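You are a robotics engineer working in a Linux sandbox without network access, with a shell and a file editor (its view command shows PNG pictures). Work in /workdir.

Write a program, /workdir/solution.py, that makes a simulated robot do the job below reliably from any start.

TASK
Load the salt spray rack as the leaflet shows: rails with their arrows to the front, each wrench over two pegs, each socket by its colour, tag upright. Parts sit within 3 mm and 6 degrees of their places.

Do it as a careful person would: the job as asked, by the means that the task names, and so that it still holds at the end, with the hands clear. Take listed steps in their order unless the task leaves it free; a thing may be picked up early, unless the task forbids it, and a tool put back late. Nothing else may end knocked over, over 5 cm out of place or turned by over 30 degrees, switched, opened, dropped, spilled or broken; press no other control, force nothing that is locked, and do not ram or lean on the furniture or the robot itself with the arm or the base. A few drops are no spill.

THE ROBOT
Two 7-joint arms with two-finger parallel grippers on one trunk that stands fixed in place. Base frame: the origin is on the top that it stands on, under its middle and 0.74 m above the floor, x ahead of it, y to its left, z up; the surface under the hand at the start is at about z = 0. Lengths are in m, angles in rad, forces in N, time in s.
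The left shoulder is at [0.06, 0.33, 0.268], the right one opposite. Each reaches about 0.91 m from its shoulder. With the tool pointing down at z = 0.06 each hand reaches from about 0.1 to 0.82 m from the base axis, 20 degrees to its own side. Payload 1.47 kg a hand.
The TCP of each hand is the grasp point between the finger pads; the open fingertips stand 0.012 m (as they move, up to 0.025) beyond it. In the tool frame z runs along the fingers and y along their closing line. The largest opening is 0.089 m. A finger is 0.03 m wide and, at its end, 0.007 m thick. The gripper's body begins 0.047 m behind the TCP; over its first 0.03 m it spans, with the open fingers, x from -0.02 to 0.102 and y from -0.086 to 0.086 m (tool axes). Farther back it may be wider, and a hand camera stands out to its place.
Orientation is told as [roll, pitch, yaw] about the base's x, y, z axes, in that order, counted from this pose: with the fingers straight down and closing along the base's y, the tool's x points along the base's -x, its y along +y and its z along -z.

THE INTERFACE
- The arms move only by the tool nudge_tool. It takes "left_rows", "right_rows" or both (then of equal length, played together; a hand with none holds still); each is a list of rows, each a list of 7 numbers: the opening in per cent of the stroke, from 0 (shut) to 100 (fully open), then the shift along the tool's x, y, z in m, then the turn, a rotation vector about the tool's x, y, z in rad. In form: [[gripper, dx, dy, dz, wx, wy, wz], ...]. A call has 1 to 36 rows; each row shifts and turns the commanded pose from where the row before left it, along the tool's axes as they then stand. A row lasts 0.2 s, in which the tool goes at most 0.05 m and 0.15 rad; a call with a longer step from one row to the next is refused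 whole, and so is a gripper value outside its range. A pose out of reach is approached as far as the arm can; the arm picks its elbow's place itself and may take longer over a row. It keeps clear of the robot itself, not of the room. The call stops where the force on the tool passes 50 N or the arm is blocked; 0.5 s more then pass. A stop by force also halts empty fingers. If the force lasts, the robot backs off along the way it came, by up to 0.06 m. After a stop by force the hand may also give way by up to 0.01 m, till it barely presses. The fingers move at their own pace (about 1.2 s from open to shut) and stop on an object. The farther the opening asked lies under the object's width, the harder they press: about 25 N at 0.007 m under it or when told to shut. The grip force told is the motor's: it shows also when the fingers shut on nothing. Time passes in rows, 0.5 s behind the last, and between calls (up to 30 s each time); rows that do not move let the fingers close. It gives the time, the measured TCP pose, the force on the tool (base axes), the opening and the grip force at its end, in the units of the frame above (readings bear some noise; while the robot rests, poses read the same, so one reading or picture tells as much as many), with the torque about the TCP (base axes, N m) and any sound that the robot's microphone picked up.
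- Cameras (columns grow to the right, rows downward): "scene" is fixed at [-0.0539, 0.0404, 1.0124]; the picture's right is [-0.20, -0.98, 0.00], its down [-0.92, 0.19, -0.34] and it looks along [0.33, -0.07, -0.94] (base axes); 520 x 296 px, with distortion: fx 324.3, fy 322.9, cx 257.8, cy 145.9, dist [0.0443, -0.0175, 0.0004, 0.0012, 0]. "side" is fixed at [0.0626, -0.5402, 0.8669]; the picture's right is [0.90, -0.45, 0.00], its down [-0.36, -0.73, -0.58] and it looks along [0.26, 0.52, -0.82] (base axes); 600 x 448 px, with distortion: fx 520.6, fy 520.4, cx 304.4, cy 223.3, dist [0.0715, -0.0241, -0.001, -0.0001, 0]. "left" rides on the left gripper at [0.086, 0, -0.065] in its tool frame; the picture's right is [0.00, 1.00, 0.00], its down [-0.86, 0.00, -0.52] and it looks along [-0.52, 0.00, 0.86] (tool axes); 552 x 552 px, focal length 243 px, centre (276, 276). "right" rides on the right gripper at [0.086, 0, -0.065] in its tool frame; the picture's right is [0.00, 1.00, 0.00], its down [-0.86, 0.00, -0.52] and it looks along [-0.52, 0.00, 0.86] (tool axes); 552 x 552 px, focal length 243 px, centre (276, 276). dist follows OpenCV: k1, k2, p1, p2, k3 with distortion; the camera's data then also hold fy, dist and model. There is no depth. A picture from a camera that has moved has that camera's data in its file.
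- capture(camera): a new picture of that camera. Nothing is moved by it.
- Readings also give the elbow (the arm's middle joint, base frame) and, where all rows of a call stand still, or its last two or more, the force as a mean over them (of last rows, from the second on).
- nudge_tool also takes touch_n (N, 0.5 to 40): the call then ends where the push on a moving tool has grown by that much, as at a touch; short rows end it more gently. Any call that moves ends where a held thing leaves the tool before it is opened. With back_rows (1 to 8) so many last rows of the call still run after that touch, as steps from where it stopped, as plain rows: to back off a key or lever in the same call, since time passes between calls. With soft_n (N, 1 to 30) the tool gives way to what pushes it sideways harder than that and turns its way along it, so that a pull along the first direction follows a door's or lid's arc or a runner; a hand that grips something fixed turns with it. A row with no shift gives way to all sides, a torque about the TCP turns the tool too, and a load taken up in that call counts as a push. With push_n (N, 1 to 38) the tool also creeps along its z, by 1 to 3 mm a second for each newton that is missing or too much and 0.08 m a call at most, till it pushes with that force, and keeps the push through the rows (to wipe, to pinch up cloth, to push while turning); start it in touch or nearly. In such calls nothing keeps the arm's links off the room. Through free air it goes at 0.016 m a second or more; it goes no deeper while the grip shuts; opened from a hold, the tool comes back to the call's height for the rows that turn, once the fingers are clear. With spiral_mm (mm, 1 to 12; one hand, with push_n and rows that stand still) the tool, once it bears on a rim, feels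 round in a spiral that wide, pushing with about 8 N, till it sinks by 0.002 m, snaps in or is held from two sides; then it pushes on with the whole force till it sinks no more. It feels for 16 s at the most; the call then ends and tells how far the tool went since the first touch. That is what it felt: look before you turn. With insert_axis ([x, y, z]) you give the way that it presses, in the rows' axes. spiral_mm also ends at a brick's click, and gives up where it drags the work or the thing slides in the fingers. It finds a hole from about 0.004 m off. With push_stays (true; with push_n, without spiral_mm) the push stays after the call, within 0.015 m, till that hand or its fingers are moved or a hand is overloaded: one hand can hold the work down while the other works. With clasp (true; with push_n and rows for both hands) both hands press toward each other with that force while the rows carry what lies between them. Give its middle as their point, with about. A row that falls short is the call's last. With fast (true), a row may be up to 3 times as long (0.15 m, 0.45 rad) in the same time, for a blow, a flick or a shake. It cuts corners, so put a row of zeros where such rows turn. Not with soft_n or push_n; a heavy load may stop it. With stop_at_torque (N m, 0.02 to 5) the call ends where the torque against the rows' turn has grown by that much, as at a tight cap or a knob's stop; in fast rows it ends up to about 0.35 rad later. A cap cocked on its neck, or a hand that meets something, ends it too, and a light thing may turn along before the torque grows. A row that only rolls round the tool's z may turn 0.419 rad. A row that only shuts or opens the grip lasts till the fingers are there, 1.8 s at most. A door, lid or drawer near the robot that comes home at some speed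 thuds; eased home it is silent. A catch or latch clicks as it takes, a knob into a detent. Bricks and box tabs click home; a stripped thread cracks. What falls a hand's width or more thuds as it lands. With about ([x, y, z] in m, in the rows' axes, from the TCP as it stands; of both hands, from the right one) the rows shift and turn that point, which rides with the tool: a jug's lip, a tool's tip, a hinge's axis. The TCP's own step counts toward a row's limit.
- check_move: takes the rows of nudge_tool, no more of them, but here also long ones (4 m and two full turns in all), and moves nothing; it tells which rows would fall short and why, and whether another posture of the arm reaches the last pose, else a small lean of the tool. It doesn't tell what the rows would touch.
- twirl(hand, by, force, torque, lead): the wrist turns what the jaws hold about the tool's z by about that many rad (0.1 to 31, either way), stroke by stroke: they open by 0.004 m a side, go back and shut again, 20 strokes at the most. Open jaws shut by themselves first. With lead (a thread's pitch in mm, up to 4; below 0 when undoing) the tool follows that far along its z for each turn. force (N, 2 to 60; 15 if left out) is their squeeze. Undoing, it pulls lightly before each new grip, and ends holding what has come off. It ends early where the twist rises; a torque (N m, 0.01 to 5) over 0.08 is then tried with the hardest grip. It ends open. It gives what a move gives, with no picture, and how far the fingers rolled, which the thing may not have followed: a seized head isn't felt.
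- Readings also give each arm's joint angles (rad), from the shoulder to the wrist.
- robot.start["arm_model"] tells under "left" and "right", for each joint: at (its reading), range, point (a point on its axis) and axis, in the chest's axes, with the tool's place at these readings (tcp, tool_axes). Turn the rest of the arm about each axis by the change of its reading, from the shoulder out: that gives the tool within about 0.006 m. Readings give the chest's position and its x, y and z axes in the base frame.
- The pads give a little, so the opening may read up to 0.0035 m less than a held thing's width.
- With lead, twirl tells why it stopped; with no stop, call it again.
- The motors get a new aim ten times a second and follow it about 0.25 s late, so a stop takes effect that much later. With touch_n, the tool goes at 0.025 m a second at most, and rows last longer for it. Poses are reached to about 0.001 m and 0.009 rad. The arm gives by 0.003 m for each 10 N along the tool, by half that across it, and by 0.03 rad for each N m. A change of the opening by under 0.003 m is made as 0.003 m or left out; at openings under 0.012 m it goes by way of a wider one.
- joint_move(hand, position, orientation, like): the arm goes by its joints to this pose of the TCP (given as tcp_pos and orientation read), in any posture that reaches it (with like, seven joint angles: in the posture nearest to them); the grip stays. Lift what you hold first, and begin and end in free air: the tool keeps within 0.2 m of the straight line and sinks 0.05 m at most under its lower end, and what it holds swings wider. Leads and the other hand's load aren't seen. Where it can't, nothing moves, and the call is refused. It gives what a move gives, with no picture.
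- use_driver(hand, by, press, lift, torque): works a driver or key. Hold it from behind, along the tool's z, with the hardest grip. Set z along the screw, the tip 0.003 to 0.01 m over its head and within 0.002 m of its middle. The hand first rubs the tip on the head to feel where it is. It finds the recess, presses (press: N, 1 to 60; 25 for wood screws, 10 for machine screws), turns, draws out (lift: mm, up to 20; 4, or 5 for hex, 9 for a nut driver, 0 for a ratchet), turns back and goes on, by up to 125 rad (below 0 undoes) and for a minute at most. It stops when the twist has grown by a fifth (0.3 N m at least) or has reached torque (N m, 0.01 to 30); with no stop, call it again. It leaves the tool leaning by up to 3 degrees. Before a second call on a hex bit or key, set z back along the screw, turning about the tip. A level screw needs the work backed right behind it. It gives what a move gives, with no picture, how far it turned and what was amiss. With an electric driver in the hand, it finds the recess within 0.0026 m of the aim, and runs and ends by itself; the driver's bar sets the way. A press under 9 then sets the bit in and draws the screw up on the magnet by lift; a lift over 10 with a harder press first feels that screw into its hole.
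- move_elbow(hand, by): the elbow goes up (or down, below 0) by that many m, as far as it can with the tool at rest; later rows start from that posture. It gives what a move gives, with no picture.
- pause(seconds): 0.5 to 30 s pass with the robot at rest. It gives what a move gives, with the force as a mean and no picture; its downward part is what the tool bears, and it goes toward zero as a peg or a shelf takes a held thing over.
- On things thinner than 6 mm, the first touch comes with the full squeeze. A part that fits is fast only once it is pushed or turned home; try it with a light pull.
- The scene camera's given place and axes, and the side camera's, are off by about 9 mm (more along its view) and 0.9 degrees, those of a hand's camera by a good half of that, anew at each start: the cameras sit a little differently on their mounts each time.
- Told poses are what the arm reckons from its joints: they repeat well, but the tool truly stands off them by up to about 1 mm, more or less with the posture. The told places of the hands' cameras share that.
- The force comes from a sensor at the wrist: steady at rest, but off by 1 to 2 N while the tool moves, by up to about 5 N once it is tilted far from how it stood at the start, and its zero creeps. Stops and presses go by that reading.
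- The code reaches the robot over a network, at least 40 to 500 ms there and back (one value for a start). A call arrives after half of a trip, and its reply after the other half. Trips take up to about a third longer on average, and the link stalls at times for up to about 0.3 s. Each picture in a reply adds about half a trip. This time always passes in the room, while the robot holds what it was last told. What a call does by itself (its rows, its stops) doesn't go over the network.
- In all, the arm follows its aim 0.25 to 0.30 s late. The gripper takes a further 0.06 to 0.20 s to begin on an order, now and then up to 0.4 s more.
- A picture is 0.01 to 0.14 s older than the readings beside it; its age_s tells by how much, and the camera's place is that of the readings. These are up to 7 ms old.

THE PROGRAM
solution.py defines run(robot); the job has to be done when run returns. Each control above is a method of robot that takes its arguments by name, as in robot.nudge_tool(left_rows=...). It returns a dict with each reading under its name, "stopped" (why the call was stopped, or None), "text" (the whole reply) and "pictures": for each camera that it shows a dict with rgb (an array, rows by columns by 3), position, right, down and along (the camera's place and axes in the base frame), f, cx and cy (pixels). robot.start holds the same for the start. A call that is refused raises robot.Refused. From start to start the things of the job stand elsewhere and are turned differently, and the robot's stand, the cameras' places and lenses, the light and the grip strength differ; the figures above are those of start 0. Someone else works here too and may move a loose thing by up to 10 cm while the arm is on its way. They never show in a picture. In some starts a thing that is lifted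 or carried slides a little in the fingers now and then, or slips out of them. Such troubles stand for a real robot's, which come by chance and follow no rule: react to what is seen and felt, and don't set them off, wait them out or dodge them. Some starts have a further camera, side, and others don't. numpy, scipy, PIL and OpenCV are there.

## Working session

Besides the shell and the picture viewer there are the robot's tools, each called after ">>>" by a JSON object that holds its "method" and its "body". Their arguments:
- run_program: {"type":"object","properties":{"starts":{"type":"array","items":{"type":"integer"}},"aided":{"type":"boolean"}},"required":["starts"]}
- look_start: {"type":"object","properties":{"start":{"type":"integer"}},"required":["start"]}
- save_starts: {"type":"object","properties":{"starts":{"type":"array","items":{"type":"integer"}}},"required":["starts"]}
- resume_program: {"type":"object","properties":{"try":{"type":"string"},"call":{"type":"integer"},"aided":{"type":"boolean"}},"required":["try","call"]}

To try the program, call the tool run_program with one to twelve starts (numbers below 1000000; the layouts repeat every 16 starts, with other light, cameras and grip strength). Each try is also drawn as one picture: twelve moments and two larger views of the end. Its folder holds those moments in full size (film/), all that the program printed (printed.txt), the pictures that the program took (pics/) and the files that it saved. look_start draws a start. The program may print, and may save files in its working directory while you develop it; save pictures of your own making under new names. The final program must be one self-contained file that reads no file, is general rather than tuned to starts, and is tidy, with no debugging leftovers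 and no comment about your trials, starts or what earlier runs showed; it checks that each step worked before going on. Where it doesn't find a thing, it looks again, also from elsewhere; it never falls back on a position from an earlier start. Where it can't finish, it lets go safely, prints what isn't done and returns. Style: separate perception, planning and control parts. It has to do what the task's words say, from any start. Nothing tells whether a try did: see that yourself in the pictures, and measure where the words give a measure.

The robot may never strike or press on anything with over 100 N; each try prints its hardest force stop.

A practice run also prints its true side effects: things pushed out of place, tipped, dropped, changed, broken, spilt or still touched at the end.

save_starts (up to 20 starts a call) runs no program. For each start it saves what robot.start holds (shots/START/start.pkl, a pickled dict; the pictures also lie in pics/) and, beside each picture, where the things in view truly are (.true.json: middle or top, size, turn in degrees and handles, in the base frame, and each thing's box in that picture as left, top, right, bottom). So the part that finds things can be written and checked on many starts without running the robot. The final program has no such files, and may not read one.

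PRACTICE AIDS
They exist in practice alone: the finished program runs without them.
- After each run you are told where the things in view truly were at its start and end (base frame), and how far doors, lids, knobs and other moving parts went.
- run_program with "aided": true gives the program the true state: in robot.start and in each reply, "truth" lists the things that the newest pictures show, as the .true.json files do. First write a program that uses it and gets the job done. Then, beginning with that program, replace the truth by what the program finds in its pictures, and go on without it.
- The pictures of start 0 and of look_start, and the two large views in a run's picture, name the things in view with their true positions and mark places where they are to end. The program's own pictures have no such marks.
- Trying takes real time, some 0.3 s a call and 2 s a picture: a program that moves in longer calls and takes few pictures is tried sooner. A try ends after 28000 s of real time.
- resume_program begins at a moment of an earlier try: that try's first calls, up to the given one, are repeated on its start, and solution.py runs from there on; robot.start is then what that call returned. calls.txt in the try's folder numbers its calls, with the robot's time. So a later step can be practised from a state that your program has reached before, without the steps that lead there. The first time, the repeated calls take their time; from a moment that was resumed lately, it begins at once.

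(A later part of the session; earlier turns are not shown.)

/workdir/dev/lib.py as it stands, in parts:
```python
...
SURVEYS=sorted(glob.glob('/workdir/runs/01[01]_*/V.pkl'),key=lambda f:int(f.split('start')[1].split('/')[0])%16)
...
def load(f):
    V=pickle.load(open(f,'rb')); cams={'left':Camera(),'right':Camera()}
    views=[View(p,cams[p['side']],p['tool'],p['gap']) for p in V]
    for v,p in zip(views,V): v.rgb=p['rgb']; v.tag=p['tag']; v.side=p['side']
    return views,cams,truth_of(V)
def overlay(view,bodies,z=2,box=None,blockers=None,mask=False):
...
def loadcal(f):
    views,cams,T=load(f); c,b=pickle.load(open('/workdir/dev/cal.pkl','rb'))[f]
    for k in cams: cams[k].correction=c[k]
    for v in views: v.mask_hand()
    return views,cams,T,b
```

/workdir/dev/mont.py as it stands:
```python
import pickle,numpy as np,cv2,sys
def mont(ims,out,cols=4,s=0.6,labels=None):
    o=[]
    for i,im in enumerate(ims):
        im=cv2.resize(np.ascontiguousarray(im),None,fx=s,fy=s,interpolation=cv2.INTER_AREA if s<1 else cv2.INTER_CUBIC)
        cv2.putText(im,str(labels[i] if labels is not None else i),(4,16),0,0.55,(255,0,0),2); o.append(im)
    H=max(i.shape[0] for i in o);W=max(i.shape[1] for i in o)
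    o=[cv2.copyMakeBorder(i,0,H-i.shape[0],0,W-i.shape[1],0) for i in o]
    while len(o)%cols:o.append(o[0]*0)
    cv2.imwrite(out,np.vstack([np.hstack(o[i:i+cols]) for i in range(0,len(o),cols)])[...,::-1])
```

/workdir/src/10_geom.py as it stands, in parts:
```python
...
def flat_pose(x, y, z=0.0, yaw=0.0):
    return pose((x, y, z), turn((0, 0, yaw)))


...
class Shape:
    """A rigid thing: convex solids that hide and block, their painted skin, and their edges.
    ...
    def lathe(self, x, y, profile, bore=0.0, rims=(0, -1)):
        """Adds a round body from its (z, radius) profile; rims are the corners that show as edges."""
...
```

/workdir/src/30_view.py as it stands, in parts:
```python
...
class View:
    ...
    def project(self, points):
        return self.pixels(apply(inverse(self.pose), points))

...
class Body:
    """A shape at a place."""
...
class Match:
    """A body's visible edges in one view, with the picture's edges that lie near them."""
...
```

```bash
cd /workdir; cat solution.py; cat dev/lib.py dev/cal.py dev/det.py
```

```text
import pickle, time
import cv2
import numpy as np
from scipy.spatial.transform import Rotation
MM=1e-3; DEG=np.pi/180
def turn(rotvec): return cv2.Rodrigues(np.asarray(rotvec, float))[0]
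def rotvec(rotation): return Rotation.from_matrix(rotation[:3, :3]).as_rotvec()
def pose(position=(0, 0, 0), rotation=None):
    matrix = np.eye(4); matrix[:3, 3] = position
    if rotation is not None: matrix[:3, :3] = rotation[:3, :3]
    return matrix
def inverse(matrix): return pose(-matrix[:3, :3].T @ matrix[:3, 3], matrix[:3, :3].T)
def unit(v): v=np.asarray(v,float); return v/(np.linalg.norm(v,axis=-1,keepdims=True)+1e-12)
def wrap(a): return (a+np.pi)%(2*np.pi)-np.pi
def yaw_of(m): return np.arctan2(m[1,0],m[0,0])
DOWN=np.diag([-1.,1,-1])
def tool_pose(p,yaw,lean=(0,0,0)): return pose(p,turn(lean)@turn((0,0,yaw))@DOWN)
def between(a,b,t):
    return pose(a[:3,3]+t*(b[:3,3]-a[:3,3]),a[:3,:3]@turn(t*rotvec(inverse(a)@b)))
V=[]
class Arm:
    def __init__(s,robot,side):
        s.robot,s.side=robot,side; s.sign=1 if side=='left' else -1
        s.shoulder=np.array([0.06,0.33*s.sign,0.268]); s.opening=100; s.read(robot.start); s.aim=s.tool
    def read(s,r):
        s.r=r; s.tool=pose(r[s.side+'_tcp_pos'],Rotation.from_euler('xyz',r[s.side+'_orientation']).as_matrix()@DOWN)
        s.q=np.array(r[s.side+'_joint angles'])
    def follow(s,path,step=0.04,**kw):
        rows=[];a=s.aim
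        for b in path:
            d=inverse(a)@b; n=int(max(1,np.ceil(np.linalg.norm(d[:3,3])/step),np.ceil(np.linalg.norm(rotvec(d))/0.14)))
            ps=[between(a,b,t) for t in np.linspace(0,1,n+1)]
            for u,v in zip(ps,ps[1:]):
                d=inverse(u)@v; rows.append([s.opening,*map(float,d[:3,3]),*map(float,rotvec(d))])
            a=b
        rows+=[[s.opening,0,0,0,0,0,0]]*2
        t=time.time()
        for i in range(0,len(rows),36):
            s.read(s.robot.nudge_tool(**{s.side+'_rows':rows[i:i+36]},**kw))
            if s.r['stopped']: print('STOP',s.r['stopped']); break
        print(s.side,len(rows),'err',((s.tool-a)[:3,3]*1000).round(1),(rotvec(inverse(a)@s.tool)*1000).round(0),'q',s.q.round(2),'elbow',s.r[s.side+'_elbow'],'rt %.1f'%(time.time()-t))
        s.aim=s.tool if s.r['stopped'] or np.linalg.norm((s.tool-a)[:3,3])>0.003 else between(a,s.tool,0.5)
    def az(s,p): return np.arctan2(p[1]-s.shoulder[1],p[0]-s.shoulder[0])
    def travel(s,p,yaw):
        p=np.array(p,float); p0=s.aim[:3,3]
        t0=wrap(yaw_of(s.aim[:3,:3]@DOWN)-s.az(p0)-np.pi); t1=wrap(yaw-s.az(p)-np.pi)
        n=int(max(1,np.ceil(np.linalg.norm(p-p0)/0.037),np.ceil(abs(t1-t0+s.az(p)-s.az(p0))/0.125)))
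        rad=lambda q:np.linalg.norm((q-s.shoulder)[:2]); rm=min(rad(p),rad(p0),0.27); path=[]
        for t in np.linspace(0,1,n+1)[1:]:
            q=p0+t*(p-p0); q[:2]=s.shoulder[:2]+(q-s.shoulder)[:2]*max(1,rm/rad(q))
            path.append(tool_pose(q,s.az(q)+np.pi+t0+t*(t1-t0)))
        s.follow(path,0.049)
    def reset(s,p,yaw):
        az=s.az(p); like=[-s.sign*az,-0.4,0,2.1,0,1.45,s.sign*wrap(yaw-az-np.pi)]
        try:
            s.read(s.robot.joint_move(hand=s.side,position=list(map(float,p)),orientation=[0,0,float(wrap(yaw))],like=list(map(float,like)))); s.aim=tool_pose(p,yaw)
            print('reset',np.round(like,2),s.q.round(2),s.r['stopped'])
        except s.robot.Refused as e: print('refused',e)
    def look(s,tag=''):
        c=s.robot.capture(camera=s.side); p=dict(c['pictures'][s.side]); p.update(side=s.side,tool=s.tool,gap=s.r[s.side+'_finger_gap'],tag=tag,q=s.q,truth=c.get('truth')); V.append(p)
        return c.get('truth') or []
def run(robot):
    L,R=Arm(robot,'left'),Arm(robot,'right'); T=list(robot.start['truth'])
    for A in (R,L):
        print(A.side,A.tool[:3,3],A.q)
        p=A.tool[:3,3].copy(); p[2]=0.36; d=(p-A.shoulder)[:2]; p[:2]=A.shoulder[:2]+d*min(1,0.42/np.linalg.norm(d))
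        A.follow([pose(p,A.tool)])
    R.reset((0.32,-0.52,0.36),-90*DEG); L.reset((0.36,0.10,0.36),15*DEG)
    for x,y,a in ((0.36,-0.12,15),(0.42,0.16,45),(0.38,0.32,90),(0.32,0.40,180),(0.28,0.08,180),(0.13,0.08,150)):
        L.travel((x,y,0.31),a*DEG); T+=L.look('survey')
    b=[t for t in T if t['name']=='rack base'][0]['centre']
    def calib(A):
        az=A.az(b)
        for k,(tw,z) in enumerate(((100,0.15),(0,0.19),(-110,0.15))[::A.sign]):
            yaw=az+np.pi+tw*DEG; p=np.array([b[0]+0.035*np.cos(yaw),b[1]+0.035*np.sin(yaw),z]); p[0]=min(p[0],0.38)
            if k==0: A.travel((p[0],p[1],0.25),yaw)
            A.travel(p,yaw); A.look('calib')
        A.travel(A.aim[:3,3]+(0,0,0.15),yaw)
    calib(L); L.travel((0.30,0.52,0.33),90*DEG)
    L.read(robot.move_elbow(hand='left',by=0.3)); print('elbow',L.q.round(2),L.r['left_elbow'],L.r['stopped'],((L.tool-L.aim)[:3,3]*1000).round(1))
    for x,y,a in ((0.38,-0.36,-80),(0.32,-0.28,180)):
        R.travel((x,y,0.31),a*DEG); R.look('survey')
    calib(R)
    R.read(robot.move_elbow(hand='right',by=0.3)); print('elbow',R.q.round(2),R.r['right_elbow'],R.r['stopped'],((R.tool-R.aim)[:3,3]*1000).round(1))
    pickle.dump(V,open('V.pkl','wb'))
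import sys,pickle,glob,time,os; sys.path.insert(0,'/workdir/dev')
for _f in sorted(glob.glob('/workdir/src/*.py')): exec(compile(open(_f).read(),_f,'exec'))
from mont import mont
np.set_printoptions(precision=3,suppress=True,linewidth=170)
SURVEYS=sorted(glob.glob('/workdir/runs/01[01]_*/V.pkl'),key=lambda f:int(f.split('start')[1].split('/')[0])%16)
def truth_of(V):
    T={}
    for p in V:
        for t in p['truth'] or []: T[(t['name'],tuple(t['centre']))]=t
    return list(T.values())
def true_pose(t):
    z=0
    if 'wrench' in t['name'] and 'ring' in t['name']: z=0.0165
    if t['name']=='batch tag': z=0.006
    return flat_pose(*t['centre'][:2],z,t['yaw']*DEG)
def load(f):
    V=pickle.load(open(f,'rb')); cams={'left':Camera(),'right':Camera()}
    views=[View(p,cams[p['side']],p['tool'],p['gap']) for p in V]
    for v,p in zip(views,V): v.rgb=p['rgb']; v.tag=p['tag']; v.side=p['side']
    return views,cams,truth_of(V)
def overlay(view,bodies,z=2,box=None,blockers=None,mask=False):
    im=np.clip(view.rgb if hasattr(view,'rgb') else view.image,0,255).astype('u1').copy()
    if mask: im[view.free==0]=im[view.free==0]//2+(0,0,100)
    im=cv2.resize(im,None,fx=z,fy=z,interpolation=cv2.INTER_CUBIC); U=[]
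    for b in bodies:
        m=Match(b,view,2,[o for o in (blockers if blockers is not None else bodies) if o is not b])
        if not m.size: continue
        uv=(view.project(m.points)+.5)*z-.5; U.append(uv)
        s=(m.strength*np.exp(-0.5*(m.offsets/0.9)**2)).max(1)
        for u,g in zip(uv,s): cv2.circle(im,(int(u[0]*16),int(u[1]*16)),12,(0,255,0) if g>0.4 else (255,0,255),-1,cv2.LINE_AA,4)
    if box=='auto' and U:
        U=np.vstack(U); a=np.maximum(U.min(0)-25,0).astype(int); b=(U.max(0)+25).astype(int); return im[a[1]:b[1],a[0]:b[0]]
    if box is not None and box!='auto': return im[box[1]*z:box[3]*z,box[0]*z:box[2]*z]
    return im
def v6(T): return np.r_[T[:3,3]/MM,rotvec(T)/DEG].round(2)
def loadcal(f):
    views,cams,T=load(f); c,b=pickle.load(open('/workdir/dev/cal.pkl','rb'))[f]
    for k in cams: cams[k].correction=c[k]
    for v in views: v.mask_hand()
    return views,cams,T,b
from lib import *
R=rack_shape(); out={}
for f in SURVEYS:
    views,cams,T=load(f); t=time.time()
    t0=true_pose([t for t in T if t['name']=='rack base'][0]); b=Body(R,t0@flat_pose(0.006,-0.005,0,0.02))
    calibrate([b],[v for v in views if v.tag=='survey'],(16,12,8,5,3))
    calibrate([b],views,(12,8,5,3,2,2))
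    ms=[Match(b,v,2) for v in views]
    print(f[14:26],'%.1fs'%(time.time()-t),v6(inverse(t0)@b.pose)[[0,1,5]],v6(cams['left'].correction),v6(cams['right'].correction),'sup',np.array([m.support()/m.weight.sum() for m in ms if m.size>50]).round(1).min())
    e=np.array([v6(pose(bb.pose[:3,3]-b.pose[:3,3],bb.pose[:3,:3]@b.pose[:3,:3].T)) for v in views if v.tag=='calib' for bb in [fit(b,[v],slack_of(3,0.5))]])
    print('     per view rms',np.sqrt((e**2).mean(0)).round(2),'max',abs(e).max(0))
    out[f]=({k:c.correction for k,c in cams.items()},b.pose)
pickle.dump(out,open('cal.pkl','wb'))
from lib import *
K={'peg rail':RAIL,'batch tag':TAG,'collector tube':TUBE,'fog funnel':FUNNEL,'wrench rest':FIXTURES[2],'tag holder':FIXTURES[0],'funnel holder':FIXTURES[1]}
for c in COLOURS: K[c+' ring wrench']=WRENCH[c]; K[c+' test socket']=SOCKET[c]
for f in [SURVEYS[int(a)] for a in sys.argv[1:]]:
    views,cams,T,bp=loadcal(f); t0=time.time(); print(f)
    M=Mosaic(views,((-0.1,-0.6),(0.7,0.65)),0.0025); rack=Body(RACK.shape,bp)
    for n,k in K.items():
        t=time.time(); pl=M.places(k.shape,flat_pose(0,0,k.stand),yaws_of(k.shape,k.period,M.cell),4); t1=time.time(); s=''
        for sc,p in pl:
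            b=fit(Body(k.shape,p),views,slack_of(4,0,0,4),(4,2.5)); e,c=likeness(b,views)
            d=min([np.linalg.norm(b.pose[:2,3]-t['centre'][:2]) for t in T if t['name']==n]+[9])
            s+=' | %s %.2f e%.2f c%.2f'%('*' if d<0.003 else '?' if d==9 else ' ',sc,e,c)
        print('%-19s %.1f %.1f'%(n,t1-t,time.time()-t1),s)
    print(time.time()-t0)
```

View /workdir/start0/pics/000_side.png

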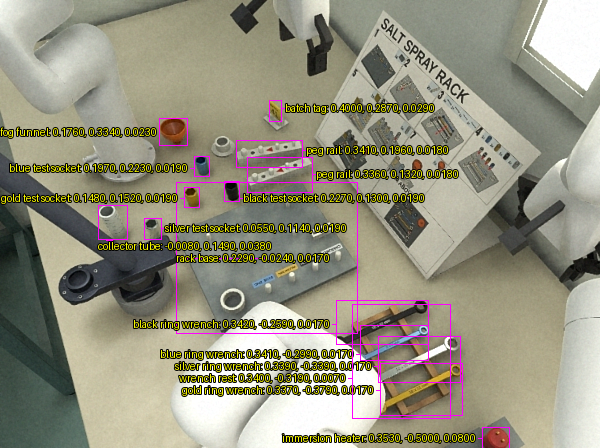

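```bash
cd /workdir; cat tab.py; python3 tab.py 0; ls runs; cat dev/mont.py; ls shots | head -30; python3 -c "import numpy,scipy,cv2,sys;print(numpy.__version__,scipy.__version__,cv2.__version__,sys.version)"
```

```text
import json,glob,pickle,sys
import numpy as np
for s in map(int,sys.argv[1:]):
    T={}
    for f in glob.glob(f'shots/{s}/pics/*.true.json'):
        for t in json.load(open(f))['things']:
            T[(t['name'],tuple(t['centre']))]=t
    d=pickle.load(open(f'shots/{s}/start.pkl','rb'))
    print('== start',s,list(d['pictures']), d['left_tcp_pos'],d['right_tcp_pos'],d['chest position'], d['arm_model']['left']['point'][0])
    for k in sorted(T):
        t=T[k]
        ex={a:b for a,b in t.items() if a not in('name','centre','size','yaw','tilt','foot_top_z','box')}
        print('  %-20s'%t['name'],t['centre'],t['size'],t['yaw'],ex if ex else '')
== start 0 ['scene', 'right', 'left', 'side'] [0.3786, 0.0988, 0.3306] [0.5497, -0.3294, 0.2159] [-0.0, 0.0, 0.2678] [0.06, 0.33, 0.0]
  batch tag            [0.4, 0.287, 0.029] [0.036, 0.004, 0.046] -77.0 
  black ring wrench    [0.342, -0.259, 0.017] [0.183, 0.022, 0.009] -2.0 
  black test socket    [0.227, 0.13, 0.019] [0.026, 0.026, 0.038] -79.0 
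  blue ring wrench     [0.341, -0.299, 0.017] [0.137, 0.016, 0.007] -2.0 
  blue test socket     [0.197, 0.223, 0.019] [0.026, 0.026, 0.038] -86.0 
  collector tube       [-0.008, 0.149, 0.038] [0.03, 0.03, 0.075] 13.0 
  fog funnel           [0.176, 0.334, 0.023] [0.056, 0.056, 0.046] -152.0 
  gold ring wrench     [0.337, -0.379, 0.017] [0.16, 0.019, 0.008] -2.0 
  gold test socket     [0.148, 0.152, 0.019] [0.026, 0.026, 0.038] -110.0 
  immersion heater     [0.353, -0.5, 0.08] [0.026, 0.026, 0.136] -90.0 
  peg rail             [0.336, 0.132, 0.018] [0.022, 0.14, 0.036] -92.0 
  peg rail             [0.341, 0.196, 0.018] [0.022, 0.14, 0.036] -104.0 
  rack base            [0.229, -0.024, 0.017] [0.276, 0.232, 0.034] -179.0 
  silver ring wrench   [0.339, -0.339, 0.017] [0.206, 0.025, 0.009] -2.0 
  silver test socket   [0.055, 0.114, 0.019] [0.026, 0.026, 0.038] -63.0 
  wrench rest          [0.34, -0.319, 0.007] [0.17, 0.087, 0.014] -92.0 
002_start1
003_start3
004_start3
006_start3
007_start3
008_start3
009_start0
010_start0
010_start10
010_start13
011_start17
011_start18
011_start19
011_start20
011_start21
011_start22
011_start23
011_start24
011_start25
011_start27
011_start28
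011_start30
import pickle,numpy as np,cv2,sys
def mont(ims,out,cols=4,s=0.6,labels=None):
    o=[]
    for i,im in enumerate(ims):
        im=cv2.resize(np.ascontiguousarray(im),None,fx=s,fy=s,interpolation=cv2.INTER_AREA if s<1 else cv2.INTER_CUBIC)
        cv2.putText(im,str(labels[i] if labels is not None else i),(4,16),0,0.55,(255,0,0),2); o.append(im)
    H=max(i.shape[0] for i in o);W=max(i.shape[1] for i in o)
    o=[cv2.copyMakeBorder(i,0,H-i.shape[0],0,W-i.shape[1],0) for i in o]
    while len(o)%cols:o.append(o[0]*0)
    cv2.imwrite(out,np.vstack([np.hstack(o[i:i+cols]) for i in range(0,len(o),cols)])[...,::-1])
0
1
10
100003
1003
11
12
13
14
15
16
17
18
19
2
3
35
4
5
51
6
7
8
9
2.3.5 1.16.1 4.12.0 3.13.15 (main, Aug  5 2026, 12:25:43) [GCC 15.3.0]
```

```bash
cd /workdir/dev; cat sv.py; cat > sv2.py <<'E'
from lib import *
f=SURVEYS[int(sys.argv[1])]; V=pickle.load(open(f,'rb'))
mont([p['rgb'] for p in V],'../v/sv.png',5,0.62)
E
python3 sv2.py 5; cd ..; python3 tab.py 1 2 3 4 5 6 7 8 9 10 11 12 13 14 15 | grep -v "wrench  \|socket" | cut -c1-120 | awk '/==/{print $1,$2,$3;next}{print}' | grep -v "peg rail\|batch\|ring wrench" | head -120
```

```text
import pickle,sys; sys.path.insert(0,'/workdir/dev')
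from mont import mont
P=pickle.load(open('/workdir/runs/%s/V.pkl'%sys.argv[1],'rb'))
mont([p['rgb'][:450] for p in P],'/workdir/v/a.png',4,0.7)
== start 1
  collector tube       [0.393, 0.311, 0.038] [0.03, 0.03, 0.075] 99.0 
  fog funnel           [0.215, 0.278, 0.023] [0.056, 0.056, 0.046] -31.0 
  immersion heater     [0.453, -0.55, 0.08] [0.026, 0.026, 0.136] -90.0 
  rack base            [0.297, -0.105, 0.017] [0.276, 0.232, 0.034] 10.0 
  stem thermometer     [0.337, -0.55, 0.069] [0.032, 0.032, 0.113] -90.0 
== start 2
  collector tube       [0.523, 0.433, 0.038] [0.03, 0.03, 0.075] -21.0 
  fog funnel           [0.207, 0.279, 0.023] [0.056, 0.056, 0.046] -21.0 
  rack base            [0.315, 0.02, 0.017] [0.276, 0.232, 0.034] -2.0 
  stem thermometer     [0.337, -0.45, 0.069] [0.032, 0.032, 0.113] -90.0 
  wrench rest          [0.465, -0.261, 0.007] [0.17, 0.087, 0.014] -72.0 
== start 3
  collector tube       [0.09, 0.157, 0.038] [0.03, 0.03, 0.075] -93.0 
  fog funnel           [0.489, 0.374, 0.023] [0.056, 0.056, 0.046] 177.0 
  immersion heater     [0.403, -0.5, 0.08] [0.026, 0.026, 0.136] -90.0 
  leaflet              [0.615, 0.073, 0.133] [0.42, 0.193, 0.265] -90.0 
  rack base            [0.301, -0.053, 0.017] [0.276, 0.232, 0.034] -91.0 
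== start 4
  air pipe             [0.395, -0.55, 0.077] [0.024, 0.024, 0.13] -90.0 
  collector tube       [0.091, 0.143, 0.038] [0.03, 0.03, 0.075] -17.0 
  fog funnel           [0.17, 0.15, 0.023] [0.056, 0.056, 0.046] -23.0 
  rack base            [0.319, -0.079, 0.017] [0.276, 0.232, 0.034] -174.0 
  stem thermometer     [0.337, -0.55, 0.069] [0.032, 0.032, 0.113] -90.0 
== start 5
  collector tube       [0.285, 0.263, 0.038] [0.03, 0.03, 0.075] 34.0 
  fog funnel           [0.115, 0.153, 0.023] [0.056, 0.056, 0.046] -93.0 
  rack base            [0.246, -0.094, 0.017] [0.276, 0.232, 0.034] 1.0 
  stem thermometer     [0.337, -0.55, 0.069] [0.032, 0.032, 0.113] -90.0 
  wrench rest          [0.344, -0.332, 0.007] [0.17, 0.087, 0.014] -86.0 
== start 6
  collector tube       [0.113, 0.016, 0.038] [0.03, 0.03, 0.075] -98.0 
  fog funnel           [0.435, 0.335, 0.023] [0.056, 0.056, 0.046] 79.0 
  funnel holder        [0.36, 0.315, 0.012] [0.052, 0.052, 0.024] -90.0 
  rack base            [0.415, 0.002, 0.017] [0.276, 0.232, 0.034] -97.0 
  tag holder           [0.52, 0.261, 0.009] [0.052, 0.036, 0.018] -67.0 
== start 7
  collector tube       [0.546, 0.416, 0.038] [0.03, 0.03, 0.075] 129.0 
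  fog funnel           [0.55, 0.31, 0.023] [0.056, 0.056, 0.046] -11.0 
  funnel holder        [0.36, 0.315, 0.012] [0.052, 0.052, 0.024] -90.0 
  rack base            [0.342, 0.012, 0.017] [0.276, 0.232, 0.034] 175.0 
  wrench rest          [0.299, -0.245, 0.007] [0.17, 0.087, 0.014] -100.0 
== start 8
  collector tube       [0.051, 0.192, 0.038] [0.03, 0.03, 0.075] 39.0 
  fog funnel           [0.188, 0.296, 0.023] [0.056, 0.056, 0.046] 120.0 
  immersion heater     [0.403, -0.5, 0.08] [0.026, 0.026, 0.136] -90.0 
  rack base            [0.325, -0.05, 0.017] [0.276, 0.232, 0.034] -90.0 
  wrench rest          [0.354, -0.315, 0.007] [0.17, 0.087, 0.014] -113.0 
== start 9
  air pipe             [0.345, -0.5, 0.077] [0.024, 0.024, 0.13] -90.0 
  collector tube       [0.322, 0.374, 0.038] [0.03, 0.03, 0.075] 95.0 
  fog funnel           [0.195, 0.292, 0.023] [0.056, 0.056, 0.046] 133.0 
  immersion heater     [0.403, -0.5, 0.08] [0.026, 0.026, 0.136] -90.0 
  rack base            [0.265, -0.042, 0.017] [0.276, 0.232, 0.034] -93.0 
== start 10
  collector tube       [0.338, 0.51, 0.038] [0.03, 0.03, 0.075] 160.0 
  fog funnel           [0.155, 0.467, 0.023] [0.056, 0.056, 0.046] -14.0 
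  leaflet              [0.584, 0.081, 0.133] [0.42, 0.193, 0.265] -90.0 
  rack base            [0.293, 0.09, 0.017] [0.276, 0.232, 0.034] -90.0 
  tag holder           [0.452, 0.43, 0.009] [0.052, 0.036, 0.018] -92.0 
== start 11
  air pipe             [0.395, -0.45, 0.077] [0.024, 0.024, 0.13] -90.0 
  collector tube       [0.514, 0.331, 0.038] [0.03, 0.03, 0.075] 94.0 
  fog funnel           [0.142, 0.06, 0.023] [0.056, 0.056, 0.046] -158.0 
  rack base            [0.415, 0.003, 0.017] [0.276, 0.232, 0.034] -88.0 
  stem thermometer     [0.337, -0.45, 0.069] [0.032, 0.032, 0.113] -90.0 
== start 12
  collector tube       [0.162, 0.267, 0.038] [0.03, 0.03, 0.075] -178.0 
  fog funnel           [0.565, 0.291, 0.023] [0.056, 0.056, 0.046] -4.0 
  leaflet              [0.607, -0.025, 0.133] [0.42, 0.193, 0.265] -87.0 
  rack base            [0.328, 0.0, 0.017] [0.276, 0.232, 0.034] -89.0 
  wrench rest          [0.3, -0.265, 0.007] [0.17, 0.087, 0.014] -96.0 
== start 13
  collector tube       [0.035, 0.195, 0.038] [0.03, 0.03, 0.075] -128.0 
  fog funnel           [0.27, 0.237, 0.023] [0.056, 0.056, 0.046] -139.0 
  leaflet              [0.607, -0.135, 0.133] [0.42, 0.193, 0.265] -88.0 
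  rack base            [0.363, -0.152, 0.017] [0.276, 0.232, 0.034] 91.0 
  stem thermometer     [0.287, -0.6, 0.069] [0.032, 0.032, 0.113] -90.0 
== start 14
  collector tube       [0.581, 0.258, 0.038] [0.03, 0.03, 0.075] 48.0 
  fog funnel           [0.281, 0.433, 0.023] [0.056, 0.056, 0.046] 88.0 
  leaflet              [0.543, -0.058, 0.133] [0.42, 0.193, 0.265] -91.0 
  rack base            [0.301, -0.006, 0.017] [0.276, 0.232, 0.034] -92.0 
  tag holder           [0.39, 0.325, 0.009] [0.052, 0.036, 0.018] -92.0 
== start 15
  collector tube       [0.441, 0.459, 0.038] [0.03, 0.03, 0.075] 67.0 
  fog funnel           [0.089, 0.095, 0.023] [0.056, 0.056, 0.046] 162.0 
  leaflet              [0.596, 0.052, 0.133] [0.42, 0.193, 0.265] -91.0 
  rack base            [0.36, 0.037, 0.017] [0.276, 0.232, 0.034] 90.0 
  wrench rest          [0.327, -0.208, 0.007] [0.17, 0.087, 0.014] -84.0 
```

View /workdir/v/sv.png

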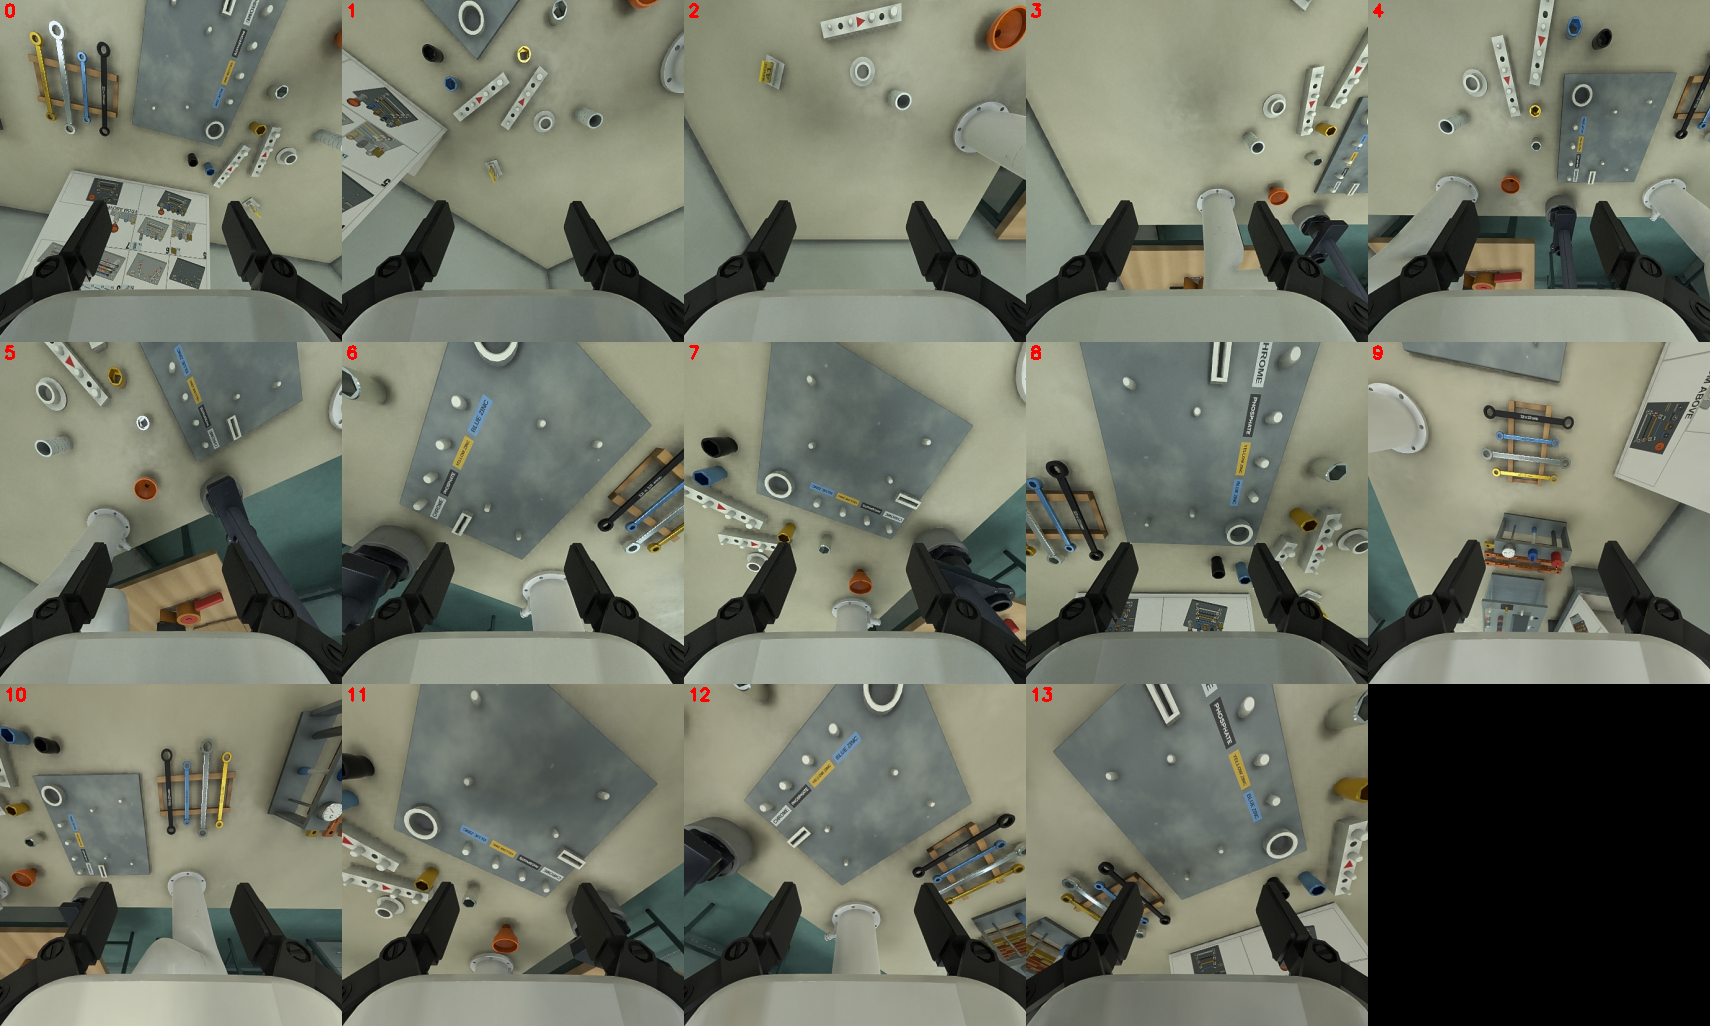

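```bash
cd /workdir/dev; cat > st.py <<'E'
from lib import *
ims=[]
for i in (0,2,5,11,9,13):
    views,cams,T,bp=loadcal(SURVEYS[i])
    for k in (9,10):
        v=views[k]; t=[t for t in T if t['name']=='stem thermometer'][0]
        u=v.project(np.array([t['centre']])+(0.058,0,0))[0].astype(int)
        x0=np.clip(u[0]-130,0,552-260); y0=np.clip(u[1]-130,0,552-260)
        ims.append(v.rgb[y0:y0+260,x0:x0+260])
    print(i,[(t['name'],t['centre'],t['size'],t['yaw']) for t in T if not any(w in t['name'] for w in ('wrench','socket','rail','tag','tube','funnel','rack base'))])
mont(ims,'../v/a.png',4,1.6)
E
python3 st.py
```

```text
Traceback (most recent call last):
  File "/workdir/dev/st.py", line 6, in <module>
    v=views[k]; t=[t for t in T if t['name']=='stem thermometer'][0]
                  ~~~~~~~~~~~~~~~~~~~~~~~~~~~~~~~~~~~~~~~~~~~~~~~^^^
IndexError: list index out of range
```

View /workdir/v/a.png

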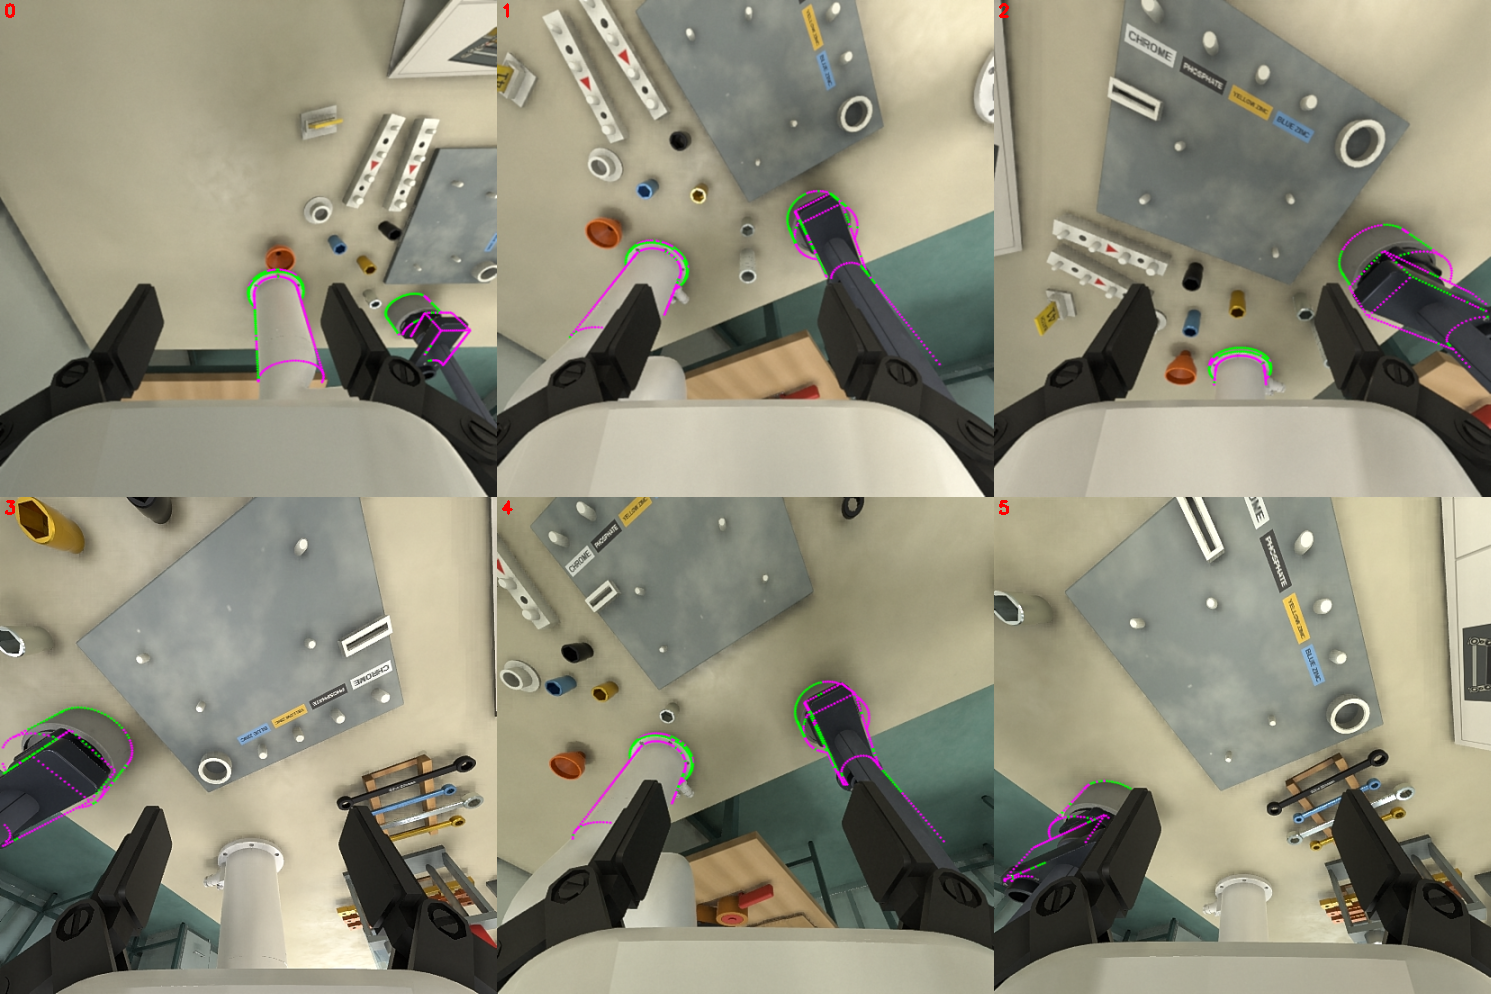

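```bash
cd /workdir/dev; cat > st.py <<'E'
from lib import *
ims=[]
for i in range(15):
    views,cams,T,bp=loadcal(SURVEYS[i])
    o=[(t['name'],t['centre'],t['size'],t['yaw']) for t in T if not any(w in t['name'] for w in ('wrench','socket','rail','tag','tube','funnel','rack base','leaflet'))]
    print(i,[(a,b) for a,b,c,d in o],'min wrench y',min(t['centre'][1] for t in T if 'ring wr' in t['name']))
    if i in (0,2,5,11,9,13):
      for k in (9,10):
        v=views[k]
        u=v.project(np.array([o[0][1]]))[0].astype(int)
        x0=np.clip(u[0]-130,0,552-260); y0=np.clip(u[1]-130,0,552-260)
        ims.append(v.rgb[y0:y0+260,x0:x0+260])
mont(ims,'../v/a.png',4,1.6)
E
python3 st.py
```

```text
0 [('immersion heater', [0.353, -0.5, 0.08]), ('air pipe', [0.295, -0.5, 0.077])] min wrench y -0.379
1 [('stem thermometer', [0.337, -0.55, 0.069]), ('air pipe', [0.395, -0.55, 0.077])] min wrench y -0.421
2 [('stem thermometer', [0.337, -0.45, 0.069]), ('air pipe', [0.395, -0.45, 0.077])] min wrench y -0.318
3 [('stem thermometer', [0.287, -0.5, 0.069]), ('air pipe', [0.345, -0.5, 0.077]), ('immersion heater', [0.403, -0.5, 0.08])] min wrench y -0.369
4 [('stem thermometer', [0.337, -0.55, 0.069]), ('air pipe', [0.395, -0.55, 0.077])] min wrench y -0.399
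5 [('stem thermometer', [0.337, -0.55, 0.069]), ('air pipe', [0.395, -0.55, 0.077])] min wrench y -0.392
6 [('stem thermometer', [0.337, -0.45, 0.069]), ('air pipe', [0.395, -0.45, 0.077])] min wrench y -0.323
7 [('stem thermometer', [0.337, -0.45, 0.069]), ('air pipe', [0.395, -0.45, 0.077])] min wrench y -0.304
8 [('stem thermometer', [0.287, -0.5, 0.069]), ('air pipe', [0.345, -0.5, 0.077]), ('immersion heater', [0.403, -0.5, 0.08])] min wrench y -0.371
9 [('stem thermometer', [0.287, -0.5, 0.069]), ('air pipe', [0.345, -0.5, 0.077]), ('immersion heater', [0.403, -0.5, 0.08])] min wrench y -0.358
10 [('stem thermometer', [0.287, -0.35, 0.069]), ('air pipe', [0.345, -0.35, 0.077]), ('immersion heater', [0.403, -0.35, 0.08])] min wrench y -0.222
11 [('stem thermometer', [0.337, -0.45, 0.069]), ('air pipe', [0.395, -0.45, 0.077])] min wrench y -0.313
12 [('stem thermometer', [0.287, -0.45, 0.069]), ('air pipe', [0.345, -0.45, 0.077]), ('immersion heater', [0.403, -0.45, 0.08])] min wrench y -0.324
13 [('stem thermometer', [0.287, -0.6, 0.069]), ('air pipe', [0.345, -0.6, 0.077]), ('immersion heater', [0.403, -0.6, 0.08])] min wrench y -0.473
14 [('stem thermometer', [0.287, -0.45, 0.069]), ('air pipe', [0.345, -0.45, 0.077]), ('immersion heater', [0.403, -0.45, 0.08])] min wrench y -0.328
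```

View /workdir/v/a.png

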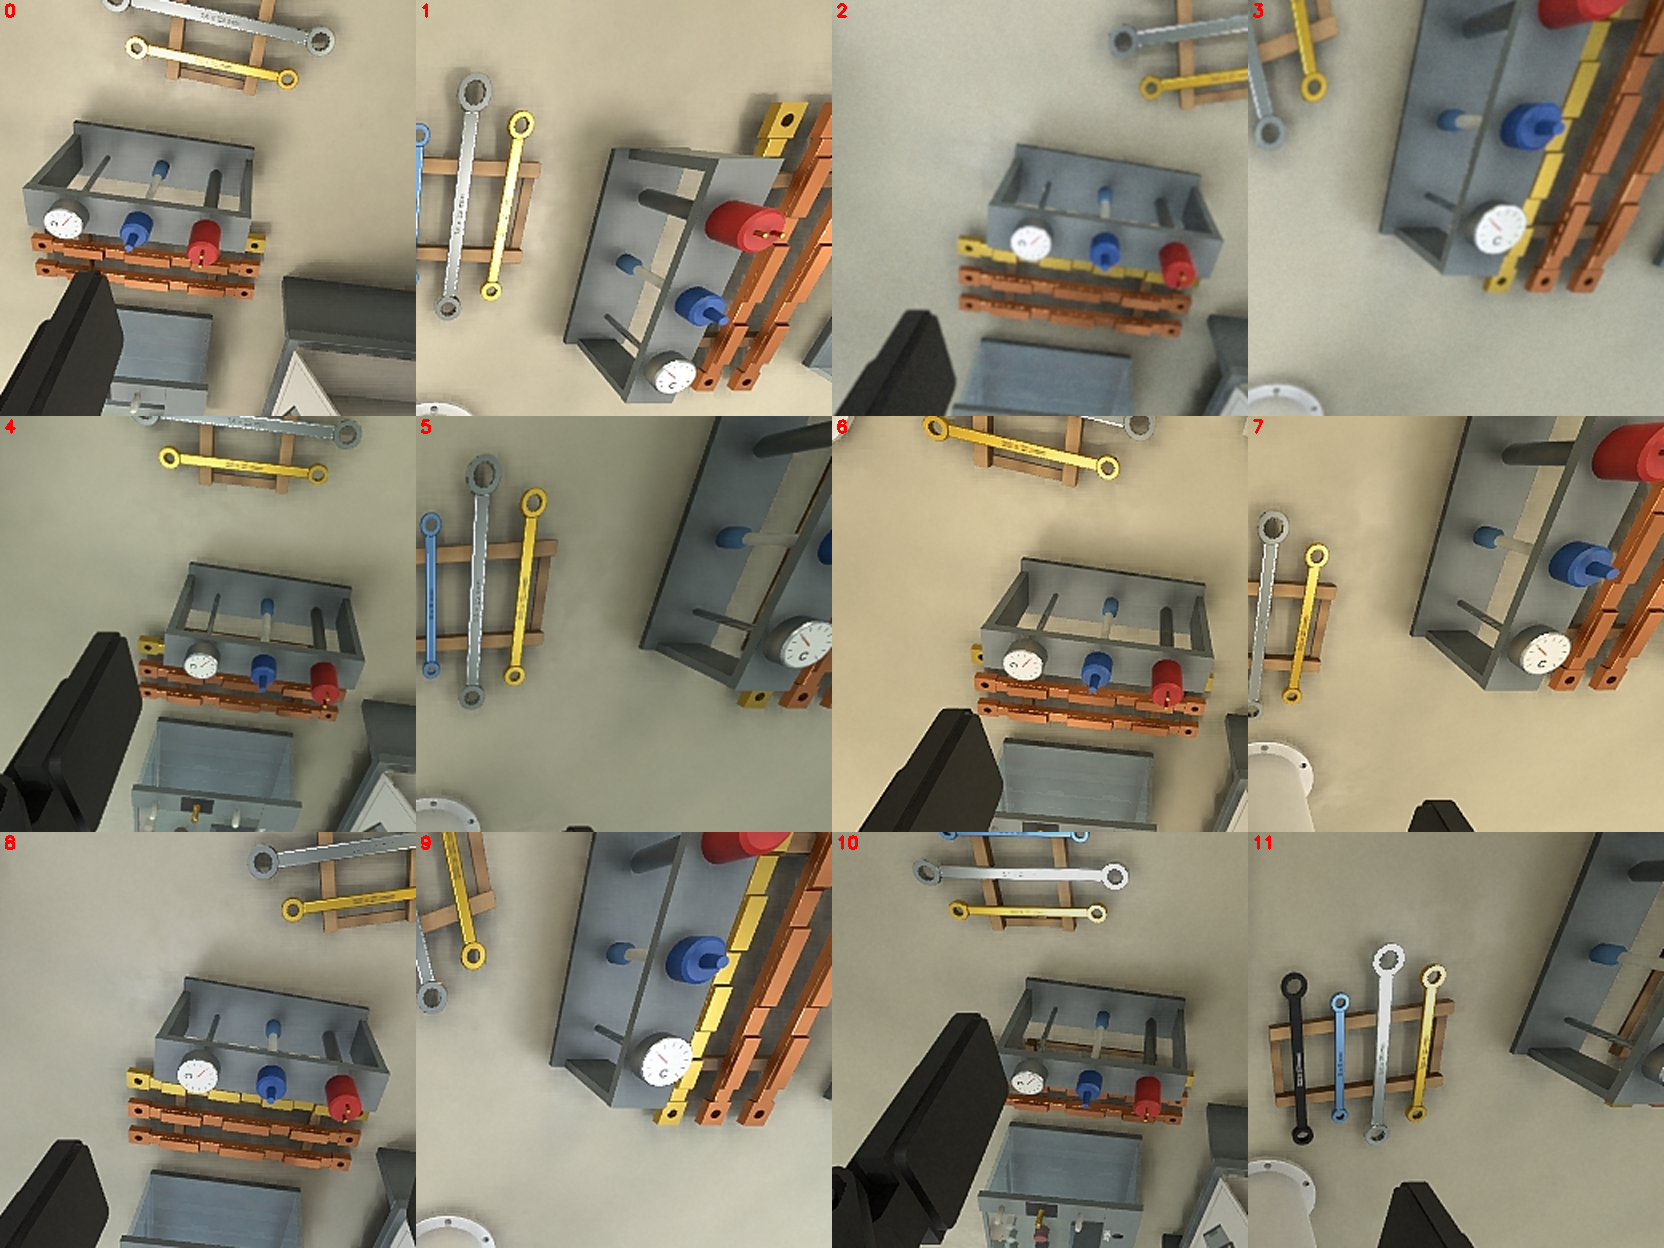

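```bash
cd /workdir/dev; cat > st2.py <<'E'
from lib import *
def stand_shape(p):
    shape = Shape('slate', spacing=4, grain=6)
    shape.box(0, 0, 0, p[0], p[1], p[2])
    shape.box(0, 0, p[3], p[4], p[5], p[6])
    for side in (-1, 1):
        shape.box(side * (p[5]/2-3), 0, p[0], p[3], 6, p[6])
    for x, colour, radius, top in ((-58, 'white', 16, p[7]), (0, 'blue', 12, p[8]), (58, 'red', 13, p[9])):
        shape.colour = colour
        shape.lathe(x, 0, [(p[4], radius), (top, radius)])
    return shape
data=[]
for i in (0,2,5,9):
    views,cams,T,bp=loadcal(SURVEYS[i]); t=[t for t in T if t['name']=='air pipe'][0]
    data.append((views[9:11],flat_pose(*t['centre'][:2])))
def score(p,s=1.5):
    sh=stand_shape(p); tot=0;w=0
    for vs,P in data:
        for v in vs:
            m=Match(Body(sh,P),v,4)
            if m.size: tot+=m.weight@(m.strength*np.exp(-0.5*(m.offsets/s)**2)).max(1); w+=m.weight.sum()
    return tot/w
p=np.array([6,190,70,92,98,182,50,125.5,122,135.])
for it in range(3):
    for k in range(len(p)):
        c=[p[k]+d for d in ((-14,-10,-7,-4,-2,0,2,4,7,10,14) if it<2 else (-2,-1,0,1,2))]
        c=[x for x in c if x>1 and not(k==3 and x>p[4]-2) and not (k==4 and x<p[3]+2)]
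        sc=[score(np.r_[p[:k],x,p[k+1:]]) for x in c]; p[k]=c[int(np.argmax(sc))]
    print(p,score(p))
sh=stand_shape(p); ims=[overlay(v,[Body(sh,P)],2,'auto') for vs,P in data[:2] for v in vs]
for i in (3,13):
    views,cams,T,bp=loadcal(SURVEYS[i]); t=[t for t in T if t['name']=='leaflet'][0]
    P=flat_pose(*t['centre'][:2],0,t['yaw']*DEG)@flat_pose(0,-0.096,0)
    for k in (0,1): ims.append(overlay(views[k],[Body(LEAFLET.shape,P)],1))
mont(ims,'../v/a.png',4,0.8)
E
python3 st2.py
```

```text
[  6.  190.   63.   88.  108.  186.   46.  125.5 126.  139. ] 0.6709062378058585
[  8.  190.   63.  102.  108.  188.   39.  125.5 126.  139. ] 0.736729646024339
[  8.  188.   63.  102.  110.  188.   40.  125.5 127.  139. ] 0.7808537100875329/workdir/src/10_geom.py:174: RuntimeWarning: invalid value encountered in scalar divide
  self.flanks = np.vstack([self.flanks, [*place, (r1 - r0) / (z1 - z0), side]])
```

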